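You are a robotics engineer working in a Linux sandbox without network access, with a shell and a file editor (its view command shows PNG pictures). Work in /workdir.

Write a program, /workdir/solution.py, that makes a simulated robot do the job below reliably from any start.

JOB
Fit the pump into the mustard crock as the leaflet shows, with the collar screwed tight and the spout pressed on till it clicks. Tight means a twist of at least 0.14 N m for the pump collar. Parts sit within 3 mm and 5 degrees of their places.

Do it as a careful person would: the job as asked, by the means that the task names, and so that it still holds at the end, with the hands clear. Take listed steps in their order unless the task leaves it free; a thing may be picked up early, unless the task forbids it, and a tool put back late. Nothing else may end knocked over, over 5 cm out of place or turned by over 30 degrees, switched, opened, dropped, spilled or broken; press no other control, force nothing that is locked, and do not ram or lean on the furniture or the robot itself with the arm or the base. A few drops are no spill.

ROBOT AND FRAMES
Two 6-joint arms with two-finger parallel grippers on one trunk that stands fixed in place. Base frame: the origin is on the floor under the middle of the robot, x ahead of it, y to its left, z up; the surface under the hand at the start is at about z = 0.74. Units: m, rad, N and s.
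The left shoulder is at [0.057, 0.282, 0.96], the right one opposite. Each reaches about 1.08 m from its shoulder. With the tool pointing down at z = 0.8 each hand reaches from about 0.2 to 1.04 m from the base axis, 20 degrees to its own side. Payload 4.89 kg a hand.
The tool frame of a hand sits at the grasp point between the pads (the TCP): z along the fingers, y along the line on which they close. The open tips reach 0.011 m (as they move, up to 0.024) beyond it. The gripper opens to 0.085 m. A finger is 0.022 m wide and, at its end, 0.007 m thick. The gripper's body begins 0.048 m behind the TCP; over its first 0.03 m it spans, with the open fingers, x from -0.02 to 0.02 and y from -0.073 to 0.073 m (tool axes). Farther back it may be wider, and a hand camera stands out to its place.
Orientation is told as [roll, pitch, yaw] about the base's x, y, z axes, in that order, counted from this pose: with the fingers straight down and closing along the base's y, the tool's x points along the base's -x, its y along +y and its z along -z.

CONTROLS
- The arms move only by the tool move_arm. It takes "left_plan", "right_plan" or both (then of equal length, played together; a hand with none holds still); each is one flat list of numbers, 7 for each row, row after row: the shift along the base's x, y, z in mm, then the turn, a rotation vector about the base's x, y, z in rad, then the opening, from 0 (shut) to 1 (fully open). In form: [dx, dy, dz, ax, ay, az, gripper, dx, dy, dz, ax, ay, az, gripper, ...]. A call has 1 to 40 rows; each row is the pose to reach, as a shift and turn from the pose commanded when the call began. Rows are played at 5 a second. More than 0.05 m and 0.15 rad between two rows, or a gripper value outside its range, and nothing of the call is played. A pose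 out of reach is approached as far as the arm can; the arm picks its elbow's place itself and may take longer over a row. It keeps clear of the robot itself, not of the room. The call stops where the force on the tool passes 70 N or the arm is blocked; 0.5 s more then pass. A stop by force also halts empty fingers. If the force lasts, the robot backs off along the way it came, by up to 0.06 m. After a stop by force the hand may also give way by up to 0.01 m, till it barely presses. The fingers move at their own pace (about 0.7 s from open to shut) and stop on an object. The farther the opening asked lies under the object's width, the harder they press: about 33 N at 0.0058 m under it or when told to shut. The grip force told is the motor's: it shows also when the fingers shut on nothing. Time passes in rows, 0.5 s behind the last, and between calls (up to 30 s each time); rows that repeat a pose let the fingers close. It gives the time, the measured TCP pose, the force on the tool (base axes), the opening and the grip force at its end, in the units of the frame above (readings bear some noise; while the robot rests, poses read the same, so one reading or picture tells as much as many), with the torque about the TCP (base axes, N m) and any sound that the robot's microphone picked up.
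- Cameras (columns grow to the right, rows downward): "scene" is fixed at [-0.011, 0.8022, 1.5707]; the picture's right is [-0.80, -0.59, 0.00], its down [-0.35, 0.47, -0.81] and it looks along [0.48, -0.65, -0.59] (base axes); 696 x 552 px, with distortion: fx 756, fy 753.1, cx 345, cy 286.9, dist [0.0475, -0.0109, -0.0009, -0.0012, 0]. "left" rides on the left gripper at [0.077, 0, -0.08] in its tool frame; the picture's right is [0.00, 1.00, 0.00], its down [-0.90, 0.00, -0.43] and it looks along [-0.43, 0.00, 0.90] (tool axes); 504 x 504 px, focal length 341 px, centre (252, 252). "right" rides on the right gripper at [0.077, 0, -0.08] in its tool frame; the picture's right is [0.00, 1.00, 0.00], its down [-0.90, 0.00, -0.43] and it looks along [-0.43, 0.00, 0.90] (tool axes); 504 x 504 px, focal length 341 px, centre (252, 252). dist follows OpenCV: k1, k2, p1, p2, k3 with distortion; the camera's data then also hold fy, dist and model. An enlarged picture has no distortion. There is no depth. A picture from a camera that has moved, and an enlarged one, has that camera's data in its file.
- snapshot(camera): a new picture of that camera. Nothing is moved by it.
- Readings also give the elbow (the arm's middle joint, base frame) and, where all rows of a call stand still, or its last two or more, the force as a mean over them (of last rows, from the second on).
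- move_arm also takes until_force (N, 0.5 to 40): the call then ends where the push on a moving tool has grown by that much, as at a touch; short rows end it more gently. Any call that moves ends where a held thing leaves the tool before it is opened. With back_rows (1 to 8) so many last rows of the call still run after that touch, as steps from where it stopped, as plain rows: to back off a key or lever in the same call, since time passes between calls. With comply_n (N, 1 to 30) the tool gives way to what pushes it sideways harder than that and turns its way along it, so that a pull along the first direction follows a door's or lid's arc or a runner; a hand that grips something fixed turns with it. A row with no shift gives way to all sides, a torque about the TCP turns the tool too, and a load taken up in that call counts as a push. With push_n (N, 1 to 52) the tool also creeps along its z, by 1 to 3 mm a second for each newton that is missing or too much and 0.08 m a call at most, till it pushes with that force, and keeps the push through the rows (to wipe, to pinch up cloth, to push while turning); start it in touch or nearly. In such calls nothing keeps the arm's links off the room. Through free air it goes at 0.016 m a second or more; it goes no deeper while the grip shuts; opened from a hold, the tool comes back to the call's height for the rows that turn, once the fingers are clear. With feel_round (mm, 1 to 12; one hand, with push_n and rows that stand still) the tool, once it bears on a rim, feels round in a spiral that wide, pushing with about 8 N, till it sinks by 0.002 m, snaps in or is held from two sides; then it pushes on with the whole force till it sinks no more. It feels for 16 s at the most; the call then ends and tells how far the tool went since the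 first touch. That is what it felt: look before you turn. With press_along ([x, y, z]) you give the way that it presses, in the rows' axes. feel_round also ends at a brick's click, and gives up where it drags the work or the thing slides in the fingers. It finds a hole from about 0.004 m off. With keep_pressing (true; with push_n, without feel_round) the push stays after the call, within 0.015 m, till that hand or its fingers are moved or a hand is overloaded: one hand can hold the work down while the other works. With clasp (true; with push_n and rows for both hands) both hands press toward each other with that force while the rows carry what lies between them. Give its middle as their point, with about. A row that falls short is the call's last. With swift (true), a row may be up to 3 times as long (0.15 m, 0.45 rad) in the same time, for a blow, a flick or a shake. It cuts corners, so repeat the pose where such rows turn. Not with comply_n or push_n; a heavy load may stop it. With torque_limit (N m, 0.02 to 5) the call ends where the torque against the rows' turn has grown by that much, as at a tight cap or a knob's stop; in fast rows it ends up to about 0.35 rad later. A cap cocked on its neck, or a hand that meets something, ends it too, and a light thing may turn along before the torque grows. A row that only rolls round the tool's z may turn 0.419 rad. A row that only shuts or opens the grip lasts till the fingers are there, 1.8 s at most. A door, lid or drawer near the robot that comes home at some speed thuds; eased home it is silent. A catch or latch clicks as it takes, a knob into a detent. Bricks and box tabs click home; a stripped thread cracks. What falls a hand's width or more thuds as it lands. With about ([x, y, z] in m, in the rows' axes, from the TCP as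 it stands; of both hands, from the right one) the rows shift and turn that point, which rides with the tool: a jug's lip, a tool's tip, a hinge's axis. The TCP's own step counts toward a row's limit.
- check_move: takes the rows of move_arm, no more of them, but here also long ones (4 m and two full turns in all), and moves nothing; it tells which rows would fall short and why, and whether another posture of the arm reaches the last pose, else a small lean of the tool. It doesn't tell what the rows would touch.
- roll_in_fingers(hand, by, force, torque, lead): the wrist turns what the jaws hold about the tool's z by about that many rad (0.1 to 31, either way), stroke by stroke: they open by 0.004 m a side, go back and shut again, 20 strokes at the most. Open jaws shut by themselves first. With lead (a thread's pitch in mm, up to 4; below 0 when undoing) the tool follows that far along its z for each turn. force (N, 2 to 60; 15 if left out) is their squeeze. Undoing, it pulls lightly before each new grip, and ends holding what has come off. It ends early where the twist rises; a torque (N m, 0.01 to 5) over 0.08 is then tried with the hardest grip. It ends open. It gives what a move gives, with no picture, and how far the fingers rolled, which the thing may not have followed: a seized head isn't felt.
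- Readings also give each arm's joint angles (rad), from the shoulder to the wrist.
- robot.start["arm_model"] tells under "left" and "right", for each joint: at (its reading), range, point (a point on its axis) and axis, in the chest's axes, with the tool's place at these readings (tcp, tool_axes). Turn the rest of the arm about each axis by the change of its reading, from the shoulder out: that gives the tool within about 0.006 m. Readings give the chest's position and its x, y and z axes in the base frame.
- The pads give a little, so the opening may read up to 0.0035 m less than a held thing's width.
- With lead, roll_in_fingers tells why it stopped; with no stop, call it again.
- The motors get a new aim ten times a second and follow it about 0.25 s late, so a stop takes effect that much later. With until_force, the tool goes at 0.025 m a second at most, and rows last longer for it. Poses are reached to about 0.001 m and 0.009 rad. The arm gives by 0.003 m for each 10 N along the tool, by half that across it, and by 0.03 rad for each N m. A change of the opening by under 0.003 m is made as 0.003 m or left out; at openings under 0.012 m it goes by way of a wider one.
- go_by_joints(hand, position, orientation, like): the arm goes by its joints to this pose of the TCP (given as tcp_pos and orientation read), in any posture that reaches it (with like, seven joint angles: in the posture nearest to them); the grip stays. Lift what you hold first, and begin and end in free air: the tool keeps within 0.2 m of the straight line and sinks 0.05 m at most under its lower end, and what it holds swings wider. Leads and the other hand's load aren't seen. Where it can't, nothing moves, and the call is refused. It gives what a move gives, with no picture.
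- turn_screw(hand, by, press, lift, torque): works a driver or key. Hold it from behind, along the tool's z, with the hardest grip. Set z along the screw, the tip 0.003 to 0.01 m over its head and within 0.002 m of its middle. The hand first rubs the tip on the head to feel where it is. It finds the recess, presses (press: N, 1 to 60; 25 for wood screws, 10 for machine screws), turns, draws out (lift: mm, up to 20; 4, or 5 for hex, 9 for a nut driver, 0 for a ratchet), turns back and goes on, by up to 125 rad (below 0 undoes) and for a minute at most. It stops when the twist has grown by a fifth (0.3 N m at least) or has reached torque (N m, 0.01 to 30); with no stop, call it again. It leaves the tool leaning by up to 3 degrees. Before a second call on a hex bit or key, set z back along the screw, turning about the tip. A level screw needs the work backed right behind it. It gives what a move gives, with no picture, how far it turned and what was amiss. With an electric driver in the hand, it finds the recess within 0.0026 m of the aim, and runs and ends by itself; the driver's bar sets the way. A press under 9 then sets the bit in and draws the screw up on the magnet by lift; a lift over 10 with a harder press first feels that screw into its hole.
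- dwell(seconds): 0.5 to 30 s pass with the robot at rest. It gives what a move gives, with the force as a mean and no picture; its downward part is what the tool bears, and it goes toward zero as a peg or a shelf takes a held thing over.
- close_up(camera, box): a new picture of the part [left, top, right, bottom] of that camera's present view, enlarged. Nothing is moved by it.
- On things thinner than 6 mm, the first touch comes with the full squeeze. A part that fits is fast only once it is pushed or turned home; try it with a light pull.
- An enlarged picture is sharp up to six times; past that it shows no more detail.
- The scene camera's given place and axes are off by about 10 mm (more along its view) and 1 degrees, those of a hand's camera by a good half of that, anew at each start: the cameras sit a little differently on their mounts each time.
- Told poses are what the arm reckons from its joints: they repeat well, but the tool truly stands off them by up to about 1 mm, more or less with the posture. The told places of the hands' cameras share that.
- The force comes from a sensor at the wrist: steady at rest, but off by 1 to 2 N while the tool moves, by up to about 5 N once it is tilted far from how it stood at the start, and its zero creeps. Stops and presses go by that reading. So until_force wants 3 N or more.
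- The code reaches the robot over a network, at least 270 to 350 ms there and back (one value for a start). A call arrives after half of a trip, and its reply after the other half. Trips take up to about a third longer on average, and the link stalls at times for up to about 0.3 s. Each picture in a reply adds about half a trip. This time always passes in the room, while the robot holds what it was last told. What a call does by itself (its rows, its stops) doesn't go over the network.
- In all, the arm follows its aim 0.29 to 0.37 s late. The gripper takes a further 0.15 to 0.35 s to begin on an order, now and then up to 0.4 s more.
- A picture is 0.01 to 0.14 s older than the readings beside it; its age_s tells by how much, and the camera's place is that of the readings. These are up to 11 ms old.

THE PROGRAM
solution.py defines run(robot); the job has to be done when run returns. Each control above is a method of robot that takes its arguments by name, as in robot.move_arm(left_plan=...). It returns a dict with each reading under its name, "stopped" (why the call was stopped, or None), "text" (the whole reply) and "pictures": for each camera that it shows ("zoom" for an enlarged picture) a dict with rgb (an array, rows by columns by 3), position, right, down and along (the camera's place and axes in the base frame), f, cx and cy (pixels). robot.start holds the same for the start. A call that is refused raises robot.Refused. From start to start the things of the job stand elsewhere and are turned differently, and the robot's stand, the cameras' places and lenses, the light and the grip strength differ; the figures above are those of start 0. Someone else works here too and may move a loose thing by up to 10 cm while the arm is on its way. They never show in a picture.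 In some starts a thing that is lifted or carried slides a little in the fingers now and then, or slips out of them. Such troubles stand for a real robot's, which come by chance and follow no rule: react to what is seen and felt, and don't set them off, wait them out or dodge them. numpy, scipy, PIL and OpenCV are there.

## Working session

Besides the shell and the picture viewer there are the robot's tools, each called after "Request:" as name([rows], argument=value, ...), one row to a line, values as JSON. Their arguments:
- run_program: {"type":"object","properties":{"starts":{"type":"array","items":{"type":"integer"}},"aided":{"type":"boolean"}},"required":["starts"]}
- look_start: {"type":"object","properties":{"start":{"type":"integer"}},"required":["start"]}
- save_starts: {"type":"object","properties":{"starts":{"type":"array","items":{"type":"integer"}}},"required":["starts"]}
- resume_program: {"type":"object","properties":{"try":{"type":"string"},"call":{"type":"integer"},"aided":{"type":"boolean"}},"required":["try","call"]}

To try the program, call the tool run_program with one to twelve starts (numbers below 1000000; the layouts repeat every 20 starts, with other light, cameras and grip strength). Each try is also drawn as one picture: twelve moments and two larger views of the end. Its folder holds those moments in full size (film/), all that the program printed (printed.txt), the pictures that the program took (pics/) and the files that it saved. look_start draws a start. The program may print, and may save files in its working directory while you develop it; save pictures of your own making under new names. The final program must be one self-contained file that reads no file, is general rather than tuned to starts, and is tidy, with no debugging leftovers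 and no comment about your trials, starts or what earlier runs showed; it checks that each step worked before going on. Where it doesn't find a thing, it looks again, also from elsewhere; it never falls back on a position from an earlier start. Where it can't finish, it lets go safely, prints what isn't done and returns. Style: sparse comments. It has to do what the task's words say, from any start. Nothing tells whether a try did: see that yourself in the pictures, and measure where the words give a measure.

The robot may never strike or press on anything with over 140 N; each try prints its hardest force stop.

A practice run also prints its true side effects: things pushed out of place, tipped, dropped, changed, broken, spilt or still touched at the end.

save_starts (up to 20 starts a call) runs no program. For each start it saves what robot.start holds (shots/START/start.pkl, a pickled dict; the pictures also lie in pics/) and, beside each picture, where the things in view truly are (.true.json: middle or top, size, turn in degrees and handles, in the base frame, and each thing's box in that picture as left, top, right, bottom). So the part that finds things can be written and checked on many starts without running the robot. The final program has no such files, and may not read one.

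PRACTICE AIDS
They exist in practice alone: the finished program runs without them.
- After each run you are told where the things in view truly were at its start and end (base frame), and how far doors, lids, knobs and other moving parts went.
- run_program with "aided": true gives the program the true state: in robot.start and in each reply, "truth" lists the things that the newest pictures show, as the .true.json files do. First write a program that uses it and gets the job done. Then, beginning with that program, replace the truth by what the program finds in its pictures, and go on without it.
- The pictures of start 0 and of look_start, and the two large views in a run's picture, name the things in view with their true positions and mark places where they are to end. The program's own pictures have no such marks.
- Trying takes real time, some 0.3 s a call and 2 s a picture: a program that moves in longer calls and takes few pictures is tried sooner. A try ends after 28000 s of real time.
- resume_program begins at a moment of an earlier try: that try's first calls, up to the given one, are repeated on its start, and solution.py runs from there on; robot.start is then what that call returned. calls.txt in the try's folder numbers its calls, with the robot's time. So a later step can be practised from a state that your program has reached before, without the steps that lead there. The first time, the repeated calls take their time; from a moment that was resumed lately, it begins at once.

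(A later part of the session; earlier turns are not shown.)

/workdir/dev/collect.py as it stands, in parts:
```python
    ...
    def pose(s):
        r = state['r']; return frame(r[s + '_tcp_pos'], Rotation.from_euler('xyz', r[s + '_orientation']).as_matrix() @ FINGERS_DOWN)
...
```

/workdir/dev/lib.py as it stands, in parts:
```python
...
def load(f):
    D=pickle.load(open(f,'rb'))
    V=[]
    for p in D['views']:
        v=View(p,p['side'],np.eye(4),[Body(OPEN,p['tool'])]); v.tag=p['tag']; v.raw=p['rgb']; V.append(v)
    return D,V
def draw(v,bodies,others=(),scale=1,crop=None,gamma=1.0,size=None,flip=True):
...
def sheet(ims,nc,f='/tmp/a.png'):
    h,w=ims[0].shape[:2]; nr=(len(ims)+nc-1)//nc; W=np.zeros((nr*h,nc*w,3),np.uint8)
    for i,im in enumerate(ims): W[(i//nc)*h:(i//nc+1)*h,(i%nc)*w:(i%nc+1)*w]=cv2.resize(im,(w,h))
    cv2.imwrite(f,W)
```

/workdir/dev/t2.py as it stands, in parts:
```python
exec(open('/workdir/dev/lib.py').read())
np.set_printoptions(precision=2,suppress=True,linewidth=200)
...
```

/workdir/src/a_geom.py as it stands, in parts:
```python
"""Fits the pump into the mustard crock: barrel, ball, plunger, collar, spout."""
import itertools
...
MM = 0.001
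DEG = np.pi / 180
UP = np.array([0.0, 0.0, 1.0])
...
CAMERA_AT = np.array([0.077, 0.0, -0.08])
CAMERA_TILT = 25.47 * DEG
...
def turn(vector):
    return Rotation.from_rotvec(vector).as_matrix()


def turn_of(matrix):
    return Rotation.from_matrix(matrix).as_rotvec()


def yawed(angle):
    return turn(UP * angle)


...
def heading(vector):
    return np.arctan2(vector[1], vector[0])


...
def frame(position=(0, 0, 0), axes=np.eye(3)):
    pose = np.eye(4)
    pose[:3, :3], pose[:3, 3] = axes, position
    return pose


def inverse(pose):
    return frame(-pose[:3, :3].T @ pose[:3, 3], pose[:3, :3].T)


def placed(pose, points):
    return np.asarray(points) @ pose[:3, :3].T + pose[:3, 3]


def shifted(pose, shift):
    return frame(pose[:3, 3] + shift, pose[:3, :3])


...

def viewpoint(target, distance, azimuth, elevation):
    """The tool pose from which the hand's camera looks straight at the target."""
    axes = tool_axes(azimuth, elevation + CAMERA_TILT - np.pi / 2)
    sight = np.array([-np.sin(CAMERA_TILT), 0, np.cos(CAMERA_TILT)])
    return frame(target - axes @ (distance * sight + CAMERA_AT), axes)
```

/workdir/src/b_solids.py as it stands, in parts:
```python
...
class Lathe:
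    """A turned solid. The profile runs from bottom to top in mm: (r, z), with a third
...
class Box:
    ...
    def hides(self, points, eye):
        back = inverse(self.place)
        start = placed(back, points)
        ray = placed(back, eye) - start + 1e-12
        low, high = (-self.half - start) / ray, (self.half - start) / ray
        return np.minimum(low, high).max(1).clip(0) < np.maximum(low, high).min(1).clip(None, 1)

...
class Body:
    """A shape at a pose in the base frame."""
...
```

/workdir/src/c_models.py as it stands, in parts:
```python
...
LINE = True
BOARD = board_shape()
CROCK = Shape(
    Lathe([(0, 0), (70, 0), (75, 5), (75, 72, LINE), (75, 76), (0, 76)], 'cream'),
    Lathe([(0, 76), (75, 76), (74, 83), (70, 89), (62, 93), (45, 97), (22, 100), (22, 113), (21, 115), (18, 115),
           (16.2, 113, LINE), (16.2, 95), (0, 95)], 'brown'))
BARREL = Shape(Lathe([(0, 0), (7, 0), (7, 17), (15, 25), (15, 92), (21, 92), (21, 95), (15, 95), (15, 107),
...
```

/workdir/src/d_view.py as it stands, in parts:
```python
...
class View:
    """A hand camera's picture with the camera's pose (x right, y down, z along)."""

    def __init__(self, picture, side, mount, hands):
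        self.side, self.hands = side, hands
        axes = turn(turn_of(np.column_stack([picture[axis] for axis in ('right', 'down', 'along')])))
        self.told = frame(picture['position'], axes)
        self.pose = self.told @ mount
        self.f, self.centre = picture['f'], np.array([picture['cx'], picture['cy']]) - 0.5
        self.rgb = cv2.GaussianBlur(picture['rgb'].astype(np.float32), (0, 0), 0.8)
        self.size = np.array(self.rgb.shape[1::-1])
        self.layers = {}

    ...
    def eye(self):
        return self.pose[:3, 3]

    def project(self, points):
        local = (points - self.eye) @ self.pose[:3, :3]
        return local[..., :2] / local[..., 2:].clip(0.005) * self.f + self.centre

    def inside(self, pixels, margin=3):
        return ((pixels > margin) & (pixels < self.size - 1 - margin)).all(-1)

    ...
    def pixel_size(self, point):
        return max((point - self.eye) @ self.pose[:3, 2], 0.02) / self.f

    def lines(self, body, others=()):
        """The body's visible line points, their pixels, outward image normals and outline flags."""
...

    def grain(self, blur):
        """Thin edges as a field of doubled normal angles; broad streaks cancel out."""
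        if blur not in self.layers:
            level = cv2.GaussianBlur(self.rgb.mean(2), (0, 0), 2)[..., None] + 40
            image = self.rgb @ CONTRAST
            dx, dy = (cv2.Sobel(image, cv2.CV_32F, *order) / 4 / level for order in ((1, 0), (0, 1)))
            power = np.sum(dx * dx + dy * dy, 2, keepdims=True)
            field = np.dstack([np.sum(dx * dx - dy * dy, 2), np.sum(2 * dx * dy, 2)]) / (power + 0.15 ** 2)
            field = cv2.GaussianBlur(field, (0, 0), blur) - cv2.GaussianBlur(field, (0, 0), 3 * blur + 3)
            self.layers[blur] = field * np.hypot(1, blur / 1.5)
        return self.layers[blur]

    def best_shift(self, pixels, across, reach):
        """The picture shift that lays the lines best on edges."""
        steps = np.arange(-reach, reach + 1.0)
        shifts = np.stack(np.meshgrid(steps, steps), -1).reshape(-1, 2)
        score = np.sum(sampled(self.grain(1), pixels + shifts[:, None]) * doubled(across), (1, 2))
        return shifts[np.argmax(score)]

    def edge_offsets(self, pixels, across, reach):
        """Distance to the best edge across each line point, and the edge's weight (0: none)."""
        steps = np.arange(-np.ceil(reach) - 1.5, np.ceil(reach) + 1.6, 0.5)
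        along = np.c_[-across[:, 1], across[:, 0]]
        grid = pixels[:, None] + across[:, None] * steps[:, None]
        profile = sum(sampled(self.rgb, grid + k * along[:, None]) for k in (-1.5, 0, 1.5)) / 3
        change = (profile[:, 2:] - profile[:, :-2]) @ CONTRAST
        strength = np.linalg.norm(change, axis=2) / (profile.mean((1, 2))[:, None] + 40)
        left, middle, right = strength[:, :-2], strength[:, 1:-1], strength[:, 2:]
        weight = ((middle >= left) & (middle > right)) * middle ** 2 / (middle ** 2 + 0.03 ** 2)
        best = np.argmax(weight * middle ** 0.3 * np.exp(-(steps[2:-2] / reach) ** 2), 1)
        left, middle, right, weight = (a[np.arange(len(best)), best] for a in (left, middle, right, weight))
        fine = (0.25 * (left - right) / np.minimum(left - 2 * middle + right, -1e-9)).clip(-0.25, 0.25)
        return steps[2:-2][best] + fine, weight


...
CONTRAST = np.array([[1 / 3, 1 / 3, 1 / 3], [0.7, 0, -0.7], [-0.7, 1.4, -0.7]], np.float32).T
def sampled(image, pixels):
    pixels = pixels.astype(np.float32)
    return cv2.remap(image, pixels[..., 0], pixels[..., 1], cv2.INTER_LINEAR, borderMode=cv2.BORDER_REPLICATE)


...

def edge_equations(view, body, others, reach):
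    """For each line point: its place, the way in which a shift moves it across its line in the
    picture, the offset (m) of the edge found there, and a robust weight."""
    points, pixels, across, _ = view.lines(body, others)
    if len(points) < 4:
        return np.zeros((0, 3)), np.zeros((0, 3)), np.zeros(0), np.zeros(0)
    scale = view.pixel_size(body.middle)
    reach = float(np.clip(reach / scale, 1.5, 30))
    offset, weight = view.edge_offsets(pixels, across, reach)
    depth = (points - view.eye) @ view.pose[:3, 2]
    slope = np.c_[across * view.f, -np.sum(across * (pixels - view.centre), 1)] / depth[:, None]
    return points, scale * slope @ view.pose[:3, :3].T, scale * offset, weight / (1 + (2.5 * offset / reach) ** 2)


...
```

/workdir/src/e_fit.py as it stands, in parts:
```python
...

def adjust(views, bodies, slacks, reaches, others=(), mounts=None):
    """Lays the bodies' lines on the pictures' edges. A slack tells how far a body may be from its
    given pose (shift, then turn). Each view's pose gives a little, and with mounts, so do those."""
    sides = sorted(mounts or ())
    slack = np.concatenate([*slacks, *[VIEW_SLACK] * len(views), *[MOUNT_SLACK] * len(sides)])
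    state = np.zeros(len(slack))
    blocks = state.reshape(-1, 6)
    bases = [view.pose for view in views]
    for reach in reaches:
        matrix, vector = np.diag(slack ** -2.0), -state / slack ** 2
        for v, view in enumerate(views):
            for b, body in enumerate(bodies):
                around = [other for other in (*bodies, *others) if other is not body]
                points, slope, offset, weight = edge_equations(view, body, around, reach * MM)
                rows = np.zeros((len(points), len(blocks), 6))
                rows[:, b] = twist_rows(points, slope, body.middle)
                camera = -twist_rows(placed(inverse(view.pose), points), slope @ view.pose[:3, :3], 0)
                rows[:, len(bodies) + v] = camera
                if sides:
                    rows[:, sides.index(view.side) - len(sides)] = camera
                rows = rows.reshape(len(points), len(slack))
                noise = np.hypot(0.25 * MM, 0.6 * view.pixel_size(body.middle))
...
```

View /tmp/a.png

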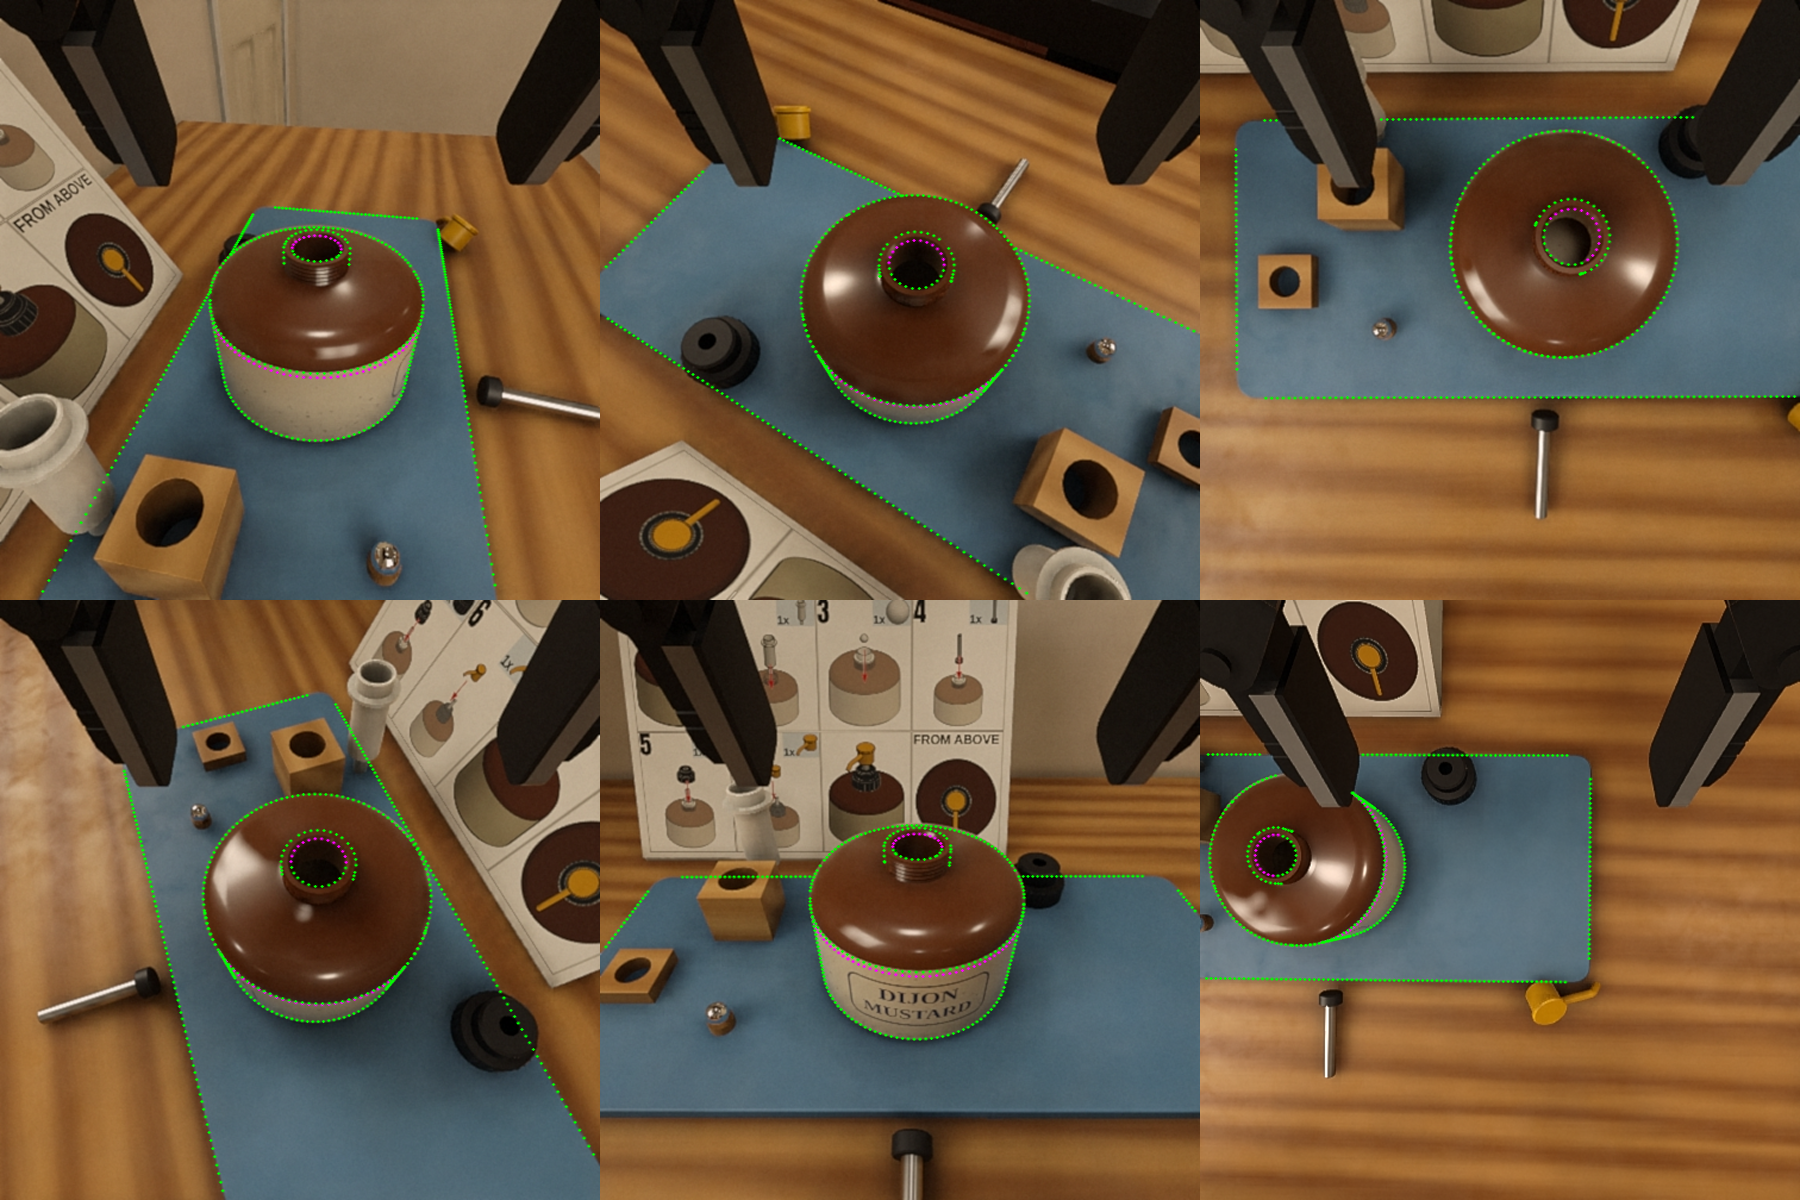

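```bash
cd /workdir && python3 - <<'E'
s=open('src/d_view.py').read()
s=s.replace('''    def __init__(self, picture, side, mount, hands):
        self.side, self.hands = side, hands
        axes = turn(turn_of(np.column_stack([picture[axis] for axis in ('right', 'down', 'along')])))
        self.told = frame(picture['position'], axes)
        self.pose = self.told @ mount
''','''    def __init__(self, picture, side, tool, mount, hands):
        self.side, self.tool, self.hands = side, tool, hands
        self.pose = tool @ mount
''')
s=s.replace('''    def grain(self''','''    def blue(self):
        if 'blue' not in self.layers:
            red, _, blue = cv2.split(self.rgb)
            self.layers['blue'] = ((blue - red) / (blue + red + 20) / 0.1).clip(0, 1)
        return self.layers['blue']

    def grain(self''')
s=s.replace('''    def edge_offsets(self, pixels, across, reach):
        """Distance to the best edge across each line point, and the edge's weight (0: none)."""
''','''    def edge_offsets(self, pixels, across, reach, bluer=0):
        """Distance to the best edge across each line point, and the edge's weight (0: none).
        With bluer (1 or -1) only edges count that have the board's blue outside or inside."""
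''')
s=s.replace('''        profile = sum(sampled(self.rgb, grid + k * along[:, None]) for k in (-1.5, 0, 1.5)) / 3
        change = (profile[:, 2:] - profile[:, :-2]) @ CONTRAST
        strength = np.linalg.norm(change, axis=2) / (profile.mean((1, 2))[:, None] + 40)
''','''        image = self.blue() if bluer else self.rgb
        profile = sum(sampled(image, grid + k * along[:, None]) for k in (-1.5, 0, 1.5)) / 3
        change = profile[:, 2:] - profile[:, :-2]
        if bluer:
            strength = (0.3 * bluer * change).clip(0)
        else:
            strength = np.linalg.norm(change @ CONTRAST, axis=2) / (profile.mean((1, 2))[:, None] + 40)
''')
s=s.replace('def edge_equations(view, body, others, reach):','def edge_equations(view, body, others, reach, by_blue=False):')
s=s.replace('''    offset, weight = view.edge_offsets(pixels, across, reach)
''','''    offset, weight = view.edge_offsets(pixels, across, reach, by_blue * (-1 if body.shape is BOARD else 1))
''').replace("1.5, 30))","1.5, 40))")
open('src/d_view.py','w').write(s)
s=open('src/e_fit.py').read()
s=s.replace('others=(), mounts=None):','others=(), mounts=None, by_blue=False):').replace('around, reach * MM)','around, reach * MM, by_blue)')
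s=s.replace("bases = [view.pose for view in views]","bases = [view.tool @ mounts[view.side] if sides else view.pose for view in views]\n    for view, base in zip(views, bases):\n        view.pose = base")
open('src/e_fit.py','w').write(s)
s=open('src/a_geom.py').read()
s=s.replace('''def viewpoint(''','''MOUNT = frame(CAMERA_AT, turn([0, -CAMERA_TILT, 0]) @ yawed(np.pi / 2))


def viewpoint(''')
open('src/a_geom.py','w').write(s)
s=open('dev/lib.py').read()
s=s.replace("View(p,p['side'],np.eye(4),","View(p,p['side'],p['tool'],MOUNT,")
open('dev/lib.py','w').write(s)
s=open('src/c_models.py').read()
s=s.replace('''    Lathe([(0, 0), (70, 0), (75, 5), (75, 72, LINE), (75, 76), (0, 76)], 'cream'),
    Lathe([(0, 76), (75, 76), (74, 83), (70, 89), (62, 93), (45, 97), (22, 100), (22, 113), (21, 115), (18, 115),
           (16.2, 113, LINE), (16.2, 95), (0, 95)], 'brown'))''','''    Lathe([(0, 0), (70, 0), (75, 5), (75, 72, LINE), (75, 76), (74, 83), (70, 89), (62, 93), (45, 97), (22, 100), (22, 113), (21, 115), (18, 115),
           (16.2, 113, LINE), (16.2, 95), (0, 95)]))''')
open('src/c_models.py','w').write(s)
E
cat > dev/cal.py <<'E'
exec(open('/workdir/dev/lib.py').read())
np.set_printoptions(precision=2,suppress=True,linewidth=200)
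def calib(D,V,verbose=False,off=(0.008,-0.01)):
    c=D['truth']['mustard crock']['centre']
    P=frame([c[0]+off[0],c[1]+off[1],0.752])
    bodies=[Body(CROCK,P),Body(BOARD,P)]
    cv=[v for v in V if v.tag in('cal','survey')]
    mounts={'left':MOUNT,'right':MOUNT}
    sl=[np.r_[20*MM,20*MM,0.5*MM,1e-5,1e-5,1e-5],np.r_[20*MM,20*MM,0.5*MM,1e-5,1e-5,0.05]]
    bodies=adjust(cv,bodies,sl,(30,25,20,12,8,5,4),mounts=mounts,by_blue=True)
    for k in range(2):
      if verbose:
        print('crock',(bodies[0].pose[:3,3]-[c[0],c[1],0.752])/MM,'board',(bodies[1].pose[:3,3]-[c[0],c[1],0.752])/MM,round(heading(bodies[1].pose[:3,0])/DEG,2),'view rms',np.sqrt((adjust.blocks[2:-2]**2).mean(0))*np.r_[[1e3]*3,[57]*3],end=' ')
        for s in mounts: M=inverse(MOUNT)@mounts[s]; print(s[0],M[:3,3]/MM,turn_of(M[:3,:3])/DEG,end='')
        print()
      if k==0: bodies=adjust(cv,bodies,sl,(3,2.5,2,2,1.5,1.5),mounts=mounts)
    for v in V:
        if v not in cv: v.pose=v.tool@mounts[v.side]
    return bodies,mounts,cv
def dims(items,reach=1.5,minw=15):
    """items: list of (view, body, others). Prints per-ring and per-flank corrections."""
    acc={}
    for v,b,o in items:
        P,S,off,w=edge_equations(v,b,o,reach*MM)
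        for si,sol in enumerate(b.shape.solids):
            if not isinstance(sol,Lathe): continue
            T=b.pose@sol.place; L=placed(inverse(T),P); s=S@T[:3,:3]; r=np.hypot(L[:,0],L[:,1]); sr=(s[:,:2]*L[:,:2]).sum(1)/(r+1e-9)
            used=np.zeros(len(P),bool)
            for k in range(len(sol.r)):
                m=(abs(r-sol.r[k])<2e-5)&(abs(L[:,2]-sol.z[k])<2e-5); used|=m
                if m.any(): acc.setdefault((si,k,0,round(sol.r[k]/MM,2),round(sol.z[k]/MM,2)),[]).append(np.c_[sr,s[:,2],off,w][m])
            for k in range(len(sol.dr)):
                if sol.dz[k]<=0: continue
                t=(L[:,2]-sol.z[k])/sol.dz[k]; m=~used&(t>0)&(t<1)&(abs(r-sol.r[k]-t*sol.dr[k])<2e-5)
                if m.any(): acc.setdefault((si,k,1,round(sol.r[k]/MM,2),round(sol.z[k]/MM,2)),[]).append(np.c_[sr,0*sr,off,w][m])
    for k in sorted(acc):
        A=np.concatenate(acc[k]); J=A[:,:2]; w=A[:,3]
        if w.sum()<minw: continue
        x=np.linalg.solve((J.T*w)@J+0.01*w.sum()*np.eye(2),(J.T*w)@A[:,2])/MM
        print(f"  s{k[0]} {'flank' if k[2] else 'ring '} ({k[3]},{k[4]}) n{len(A)} w{w.mean():.2f} d({x[0]:+.2f},{x[1]:+.2f}) rms {np.sqrt((w*(A[:,2]/MM-J@x)**2).sum()/w.sum()):.2f}")
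if __name__=='__main__':
  it=[]
  for st in (7,8,9,16):
    D,V=load(f'runs/011_start{st}/data.pkl'); t=time.time()
    b,m,cv=calib(D,V,True); it+=[(v,b[0],()) for v in cv]
  print(time.time()-t)
  dims(it,2.5)
E
python3 dev/cal.py
```

```text
crock [-0.19  1.11  2.24] board [-0.21  1.5  -4.35] 0.15 view rms [0.3  0.62 0.83 0.06 0.04 0.04] l [ 0.78  3.21 -7.05] [-0.04  0.13 -0.07]r [0.82 3.94 2.7 ] [ 0.29  0.38 -0.7 ]
crock [-0.15  1.36 -0.41] board [-0.24  1.27 -1.73] 0.15 view rms [0.14 0.12 0.12 0.01 0.01 0.02] l [ 0.78  3.21 -7.05] [-0.04  0.13 -0.07]r [1.23 1.35 1.71] [ 0.    0.29 -0.73]
crock [0.72 0.51 2.16] board [ 0.65 -0.21 -4.23] -0.15 view rms [0.26 0.29 0.75 0.04 0.03 0.03] l [0. 0. 0.] [0. 0. 0.]r [ 1.3   2.34 -4.65] [ 0.67 -0.13  0.23]
crock [ 1.86 -2.05  0.72] board [ 1.34  0.28 -2.62] 0.07 view rms [0.16 0.19 0.28 0.01 0.01 0.01] l [-0.84  0.49 -2.68] [0.38 0.75 0.18]r [ 1.3   2.34 -4.65] [ 0.67 -0.13  0.23]
crock [ 0.11 -0.03  1.79] board [-0.06 -0.04 -3.23] -0.11 view rms [0.15 0.24 0.43 0.03 0.03 0.03] l [ 0.11 -1.27  5.41] [ 0.43 -0.38 -0.47]r [-4.99  2.87 -1.35] [0.42 0.53 0.08]
crock [ 0.06  0.05 -0.03] board [-0.06  0.01 -1.15] -0.03 view rms [0.17 0.19 0.18 0.02 0.01 0.02] l [ 0.48 -3.12  4.78] [ 0.2  -0.42 -0.5 ]r [-5.1   1.29 -2.28] [0.23 0.54 0.04]
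crock [-0.05 -0.    1.55] board [ 0.07 -0.12 -6.46] -0.12 view rms [0.39 0.67 0.98 0.07 0.05 0.05] l [ 8.79 -3.22 12.06] [0.53 0.31 0.23]r [-1.03 -0.11  0.82] [ 0.55  0.93 -0.18]
crock [ 0.21  0.01 -0.76] board [-0.    0.08 -2.36] -0.02 view rms [0.26 0.25 0.19 0.02 0.02 0.02] l [ 9.57 -6.38 10.24] [0.12 0.25 0.17]r [-1.25 -3.15 -1.26] [ 0.18  0.91 -0.18]
0.9772276878356934
  s0 ring  (70.0,0.0) n28 w0.76 d(+0.16,-0.03) rms 0.46
  s0 ring  (75.0,5.0) n1454 w0.83 d(+0.09,+0.05) rms 0.36
  s0 flank (75.0,5.0) n1107 w0.74 d(+0.12,+0.00) rms 0.50
  s0 ring  (75.0,72.0) n1478 w0.30 d(-0.43,+0.98) rms 0.88
  s0 ring  (75.0,76.0) n421 w0.75 d(-0.14,+0.10) rms 0.48
  s0 flank (75.0,76.0) n77 w0.78 d(-0.04,+0.00) rms 0.44
  s0 ring  (74.0,83.0) n1510 w0.73 d(-0.18,+0.25) rms 0.49
  s0 flank (74.0,83.0) n68 w0.64 d(+0.16,+0.00) rms 0.68
  s0 ring  (70.0,89.0) n1151 w0.68 d(+0.18,+0.03) rms 0.59
  s0 ring  (22.0,100.0) n33 w0.55 d(-0.23,+0.55) rms 0.69
  s0 flank (22.0,100.0) n246 w0.51 d(-0.22,+0.00) rms 0.73
  s0 ring  (22.0,113.0) n391 w0.48 d(-0.50,+0.42) rms 0.50
  s0 ring  (21.0,115.0) n382 w0.32 d(-0.00,-0.48) rms 1.01
  s0 ring  (18.0,115.0) n143 w0.86 d(-0.24,-0.10) rms 0.30
  s0 ring  (16.2,113.0) n946 w0.65 d(+0.03,-0.38) rms 0.62
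```

```bash
cd /workdir && cat > dev/t2.py <<'E'
exec(open('/workdir/dev/cal.py').read().split("if __name__")[0])
D,V=load(f'runs/011_start8/data.pkl'); print([(v.side[0],v.tag) for v in V][:14],D['log'])
b,m,cv=calib(D,V,True)
print(adjust.blocks*np.r_[[1e3]*3,[57]*3])
sheet([draw(v,b,size=400) for v in cv],5)
E
python3 dev/t2.py; cat src/e_fit.py | sed -n 8,50p
```

```text
[('l', 'survey'), ('l', 'survey'), ('l', 'cal'), ('l', 'cal'), ('l', 'cal'), ('l', 'cal'), ('l', 'cal'), ('l', 'pump barrel'), ('l', 'pump barrel'), ('l', 'pump barrel'), ('l', 'valve ball'), ('l', 'valve ball'), ('l', 'valve ball'), ('l', 'pump plunger')] []
crock [0.72 0.51 2.16] board [ 0.65 -0.21 -4.23] -0.15 view rms [0.26 0.29 0.75 0.04 0.03 0.03] l [0. 0. 0.] [0. 0. 0.]r [ 1.3   2.34 -4.65] [ 0.67 -0.13  0.23]
crock [ 1.86 -2.05  0.72] board [ 1.34  0.28 -2.62] 0.07 view rms [0.16 0.19 0.28 0.01 0.01 0.01] l [-0.84  0.49 -2.68] [0.38 0.75 0.18]r [ 1.3   2.34 -4.65] [ 0.67 -0.13  0.23]
[[ 1.15 -2.57 -1.44  0.    0.    0.  ]
 [ 0.69  0.49  1.61  0.    0.    0.22]
 [-0.24 -0.27  0.2   0.01 -0.01  0.01]
 [-0.12 -0.44 -0.42 -0.02 -0.01  0.02]
 [ 0.3   0.47 -0.66 -0.01 -0.   -0.01]
 [ 0.35  0.09 -0.01  0.02  0.04  0.01]
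 [-0.24  0.11  0.46 -0.01 -0.01 -0.01]
 [ 0.07 -0.08  0.46  0.   -0.01  0.  ]
 [-0.12  0.13 -0.03  0.01 -0.01 -0.02]
 [ 0.    0.    0.    0.    0.    0.  ]
 [ 0.    0.    0.    0.    0.    0.  ]
 [ 0.    0.    0.    0.    0.    0.  ]
 [ 0.    0.    0.    0.    0.    0.  ]
 [ 0.    0.    0.    0.    0.    0.  ]
 [ 0.    0.    0.    0.    0.    0.  ]
 [ 0.    0.    0.    0.    0.    0.  ]
 [-0.84  0.49 -2.68  0.37  0.75  0.18]
 [ 0.    0.    0.    0.    0.    0.  ]]

def adjust(views, bodies, slacks, reaches, others=(), mounts=None, by_blue=False):
    """Lays the bodies' lines on the pictures' edges. A slack tells how far a body may be from its
    given pose (shift, then turn). Each view's pose gives a little, and with mounts, so do those."""
    sides = sorted(mounts or ())
    slack = np.concatenate([*slacks, *[VIEW_SLACK] * len(views), *[MOUNT_SLACK] * len(sides)])
    state = np.zeros(len(slack))
    blocks = state.reshape(-1, 6)
    bases = [view.tool @ mounts[view.side] if sides else view.pose for view in views]
    for view, base in zip(views, bases):
        view.pose = base
    for reach in reaches:
        matrix, vector = np.diag(slack ** -2.0), -state / slack ** 2
        for v, view in enumerate(views):
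            for b, body in enumerate(bodies):
                around = [other for other in (*bodies, *others) if other is not body]
                points, slope, offset, weight = edge_equations(view, body, around, reach * MM, by_blue)
                rows = np.zeros((len(points), len(blocks), 6))
                rows[:, b] = twist_rows(points, slope, body.middle)
                camera = -twist_rows(placed(inverse(view.pose), points), slope @ view.pose[:3, :3], 0)
                rows[:, len(bodies) + v] = camera
                if sides:
                    rows[:, sides.index(view.side) - len(sides)] = camera
                rows = rows.reshape(len(points), len(slack))
                noise = np.hypot(0.25 * MM, 0.6 * view.pixel_size(body.middle))
                matrix += (rows.T * weight) @ rows / noise ** 2
                vector += (rows.T * weight) @ offset / noise ** 2
        step = np.linalg.solve(matrix, vector)
        state += step
        bodies = [Body(body.shape, twisted(body.pose, twist, body.middle))
                  for body, twist in zip(bodies, step.reshape(-1, 6))]
        for v, view in enumerate(views):
            shared = blocks[sides.index(view.side) - len(sides)] if sides else np.zeros(6)
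            view.pose = bases[v] @ motion(shared) @ motion(blocks[len(bodies) + v])
    for side in sides:
        mounts[side] = mounts[side] @ motion(blocks[sides.index(side) - len(sides)])
    adjust.blocks = blocks
    return bodies


def motion(twist):
    return frame(twist[:3], turn(twist[3:]))
```

View /tmp/a.png

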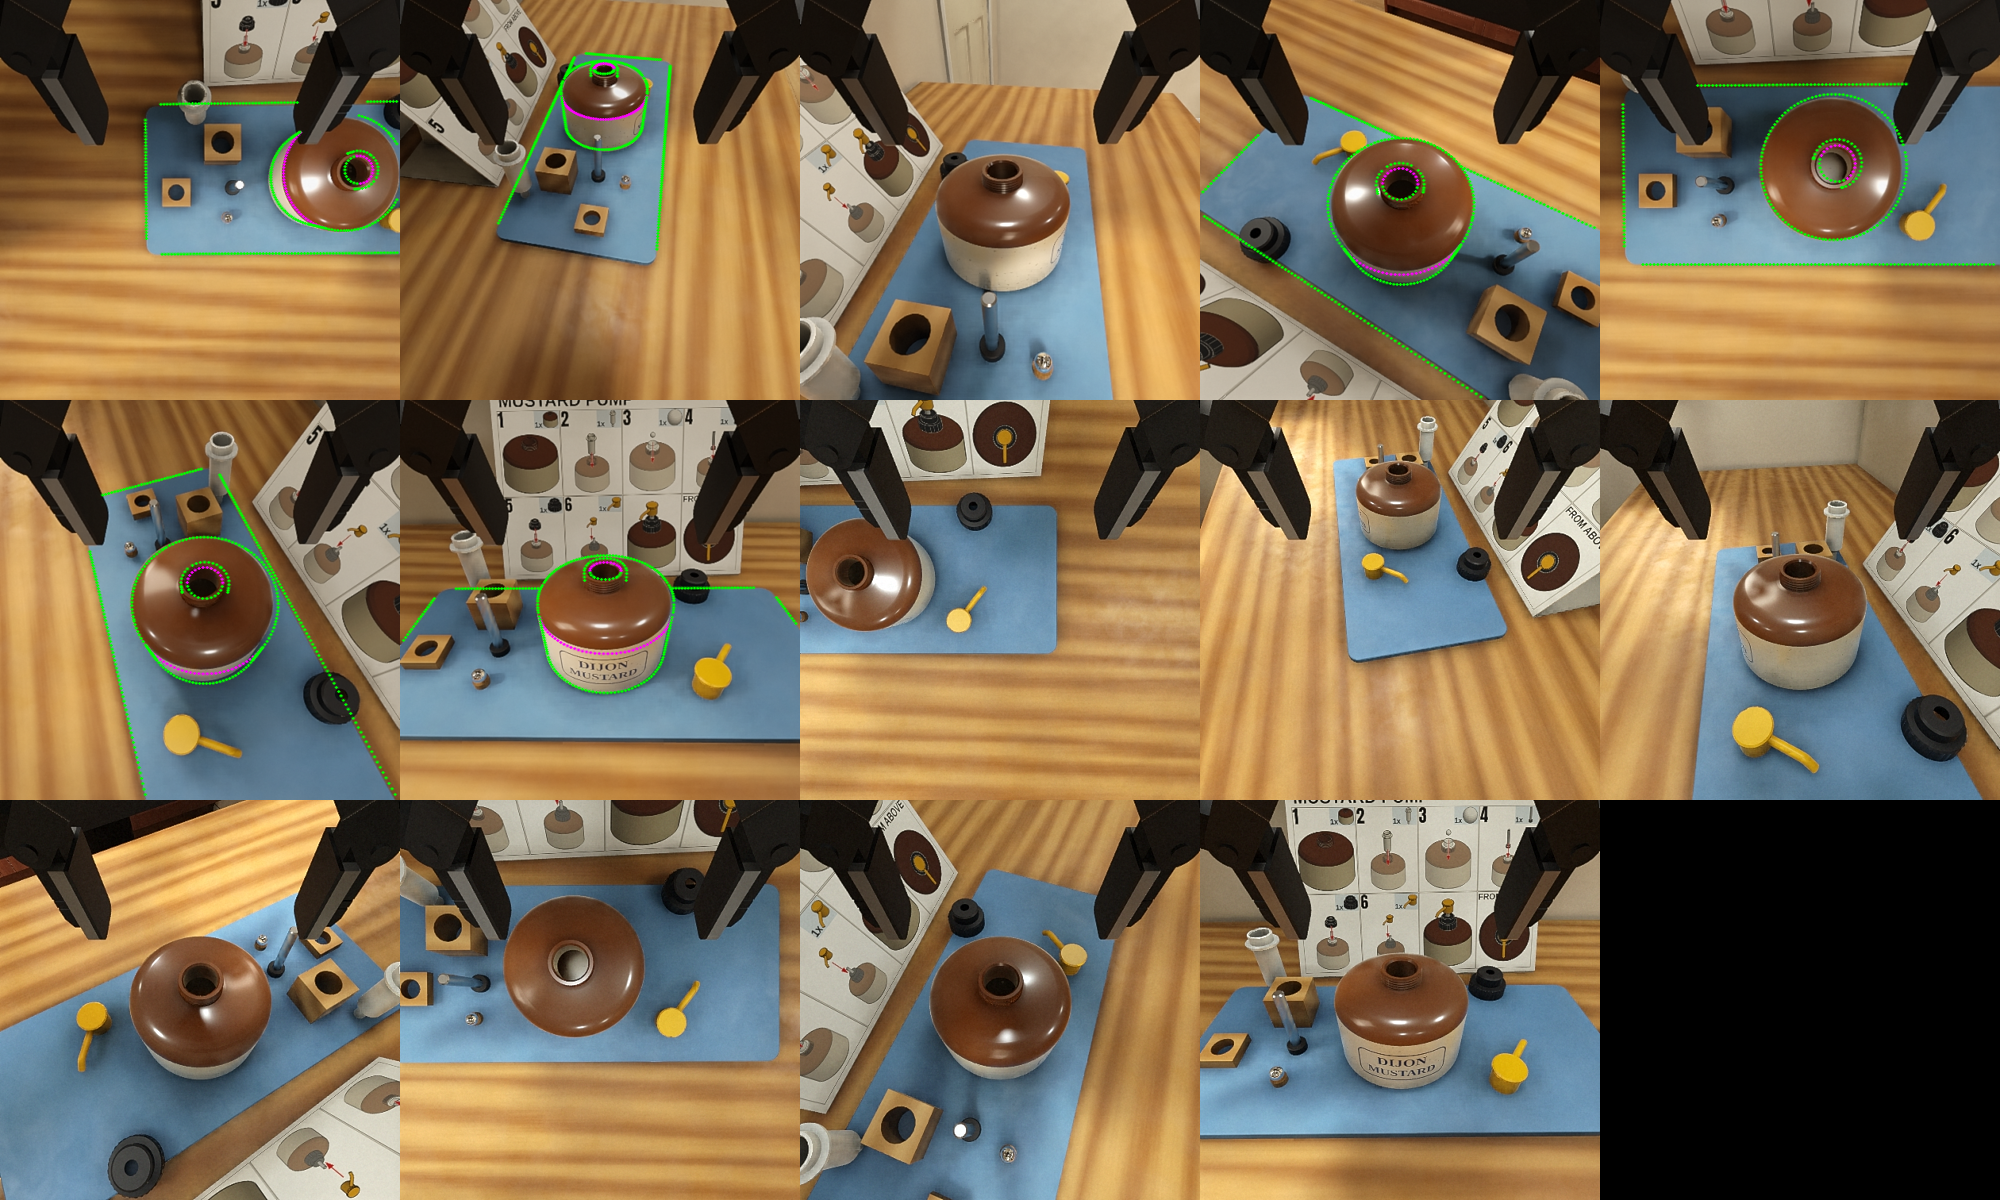

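```bash
cd /workdir && python3 - <<'E'
s=open('src/b_solids.py').read()
s=s.replace("np.maximum(low, high).min(1).clip(None, 1)","np.maximum(low, high).min(1).clip(None, 0.8)")
open('src/b_solids.py','w').write(s)
s=open('src/d_view.py').read()
s=s.replace("((blue - red) / (blue + red + 20) / 0.1).clip(0, 1)","((blue - red) / (blue + red + 20) / 0.3 + 0.5).clip(0, 1)")
s=s.replace("strength = (0.3 * bluer * change).clip(0)","strength = (0.3 * bluer * change).clip(0) * (profile.max(1, keepdims=True) > 0.6)")
open('src/d_view.py','w').write(s)
s=open('dev/cal.py').read()
s=s.replace("0.5*MM","3*MM")
open('dev/cal.py','w').write(s)
E
python3 dev/cal.py
```

```text
crock [-0.05  1.14 -0.01] board [-0.22  1.24 -4.02] 0.14 view rms [0.27 0.32 0.34 0.03 0.02 0.04] l [ -0.23   2.29 -11.05] [-0.51  0.51 -0.07]r [1.43 2.38 3.53] [ 0.15  0.28 -0.69]
crock [-0.01  1.36 -0.22] board [-0.16  1.58 -1.45] 0.07 view rms [0.19 0.2  0.16 0.02 0.02 0.02] l [  0.33   1.07 -13.17] [-0.69  0.46 -0.  ]r [1.32 1.47 1.52] [ 0.01  0.28 -0.65]
crock [-0.39 -0.19 -0.29] board [-0.47 -0.56 -3.57] -0.02 view rms [0.23 0.31 0.25 0.03 0.03 0.03] l [-1.38 -1.16 -5.98] [0.22 0.68 0.17]r [ 1.48 -3.56 -7.58] [ 0.26 -0.09  0.2 ]
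crock [-0.3  -0.28 -0.77] board [-0.43 -0.4  -1.85] -0.04 view rms [0.22 0.29 0.28 0.03 0.03 0.02] l [-0.95 -2.06 -7.27] [0.1  0.63 0.18]r [ 1.34 -4.07 -9.14] [ 0.19 -0.08  0.22]
crock [ 0.17 -0.05  0.54] board [-0.09 -0.09 -2.39] -0.07 view rms [0.17 0.18 0.25 0.02 0.02 0.03] l [-0.01 -2.33  5.65] [ 0.29 -0.37 -0.5 ]r [-4.96  1.87 -1.21] [0.29 0.53 0.06]
crock [0.04 0.05 0.04] board [-0.05  0.01 -0.97] -0.03 view rms [0.17 0.19 0.19 0.02 0.01 0.02] l [ 0.47 -3.15  4.63] [ 0.19 -0.42 -0.5 ]r [-5.11  1.25 -2.44] [0.22 0.54 0.04]
crock [ 0.1  -0.01 -0.37] board [-0.09 -0.12 -5.17] -0.04 view rms [0.33 0.47 0.48 0.04 0.03 0.04] l [ 8.94 -4.94 12.17] [0.33 0.31 0.18]r [-1.   -1.96  0.8 ] [ 0.35  0.9  -0.2 ]
crock [ 0.22  0.02 -0.22] board [ 0.05  0.07 -1.58] -0.02 view rms [0.26 0.22 0.2  0.02 0.02 0.02] l [ 9.59 -6.29  9.6 ] [0.1  0.25 0.17]r [-1.16 -3.04 -1.93] [ 0.16  0.9  -0.18]
0.9102494716644287
  s0 ring  (70.0,0.0) n29 w0.89 d(+0.06,+0.03) rms 0.28
  s0 ring  (75.0,5.0) n2018 w0.91 d(+0.15,+0.21) rms 0.19
  s0 flank (75.0,5.0) n1510 w0.79 d(+0.14,+0.00) rms 0.43
  s0 ring  (75.0,72.0) n2040 w0.30 d(-0.46,+1.23) rms 0.78
  s0 ring  (75.0,76.0) n565 w0.85 d(-0.16,-0.03) rms 0.34
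  s0 flank (75.0,76.0) n105 w0.85 d(-0.07,+0.00) rms 0.38
  s0 ring  (74.0,83.0) n2064 w0.81 d(-0.18,+0.22) rms 0.42
  s0 flank (74.0,83.0) n95 w0.71 d(+0.12,+0.00) rms 0.59
  s0 ring  (70.0,89.0) n1604 w0.73 d(+0.23,+0.06) rms 0.51
  s0 ring  (22.0,100.0) n52 w0.57 d(-0.25,+0.35) rms 0.69
  s0 flank (22.0,100.0) n336 w0.54 d(-0.23,+0.00) rms 0.70
  s0 ring  (22.0,113.0) n532 w0.55 d(-0.49,+0.44) rms 0.42
  s0 ring  (21.0,115.0) n525 w0.36 d(+0.06,-0.46) rms 0.94
  s0 ring  (18.0,115.0) n200 w0.93 d(-0.24,-0.01) rms 0.19
  s0 ring  (16.2,113.0) n1287 w0.72 d(+0.03,-0.34) rms 0.53
```

```bash
cd /workdir && cat > dev/t4.py <<'E'
exec(open('/workdir/dev/cal.py').read().split("if __name__")[0])
o=pickle.load(open('runs/003_start0/shots.pkl','rb'))
def old(n):
    p=o[n]; axes=turn(turn_of(np.column_stack([p[a] for a in ('right','down','along')])))
    v=View(p,'left',frame(p['position'],axes),np.eye(4),[]); v.raw=p['rgb']; return v
def gridded(v,b,size=660,gamma=0.7):
    im=draw(v,[b],size=size,gamma=gamma,flip=False); sc=size/504
    a=heading(v.eye-b.pose[:3,3])+np.pi/2; u=np.array([np.cos(a),np.sin(a),0])
    for z in range(0,125,5):
        for r in range(-80,85,5):
            p=(v.project(b.pose[:3,3]+u*r*MM+UP*z*MM)+0.5)*sc-0.5
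            cv2.circle(im,(int(round(p[0])),int(round(p[1]))),2 if z%10==0 and r%10==0 else 1,(0,0,255),-1)
    return im[::-1,::-1].copy()
ims=[]
import sys
for n,b in (('crock',Body(CROCK,frame([0.592,-0.015,0.752]))),('neck',Body(CROCK,frame([0.592,-0.015,0.752]))),('neck_top',Body(CROCK,frame([0.592,-0.015,0.752]))),('barrel',Body(BARREL,frame([0.657,0.18,0.752]))),('collar',Body(COLLAR,frame([0.638,-0.191,0.752]))),('spout',Body(SPOUT,frame([0.509-0.0235*np.cos(11*DEG),-0.21-0.0235*np.sin(11*DEG),0.752],yawed(11*DEG))))):
    v=old(n); _,px,ac,_=v.lines(b); s=v.best_shift(px,ac,60); b=Body(b.shape,shifted(b.pose,v.pose[:3,:2]@s*v.pixel_size(b.middle)))
    b,=adjust([v],[b],[np.r_[[5*MM]*3,1e-5,1e-5,0.02]],(2,1.5,1,1,.7))
    ims.append(draw(v,[b],size=660,gamma=0.6))
sheet(ims,3)
E
python3 dev/t4.py
```

```text
(no output)
```

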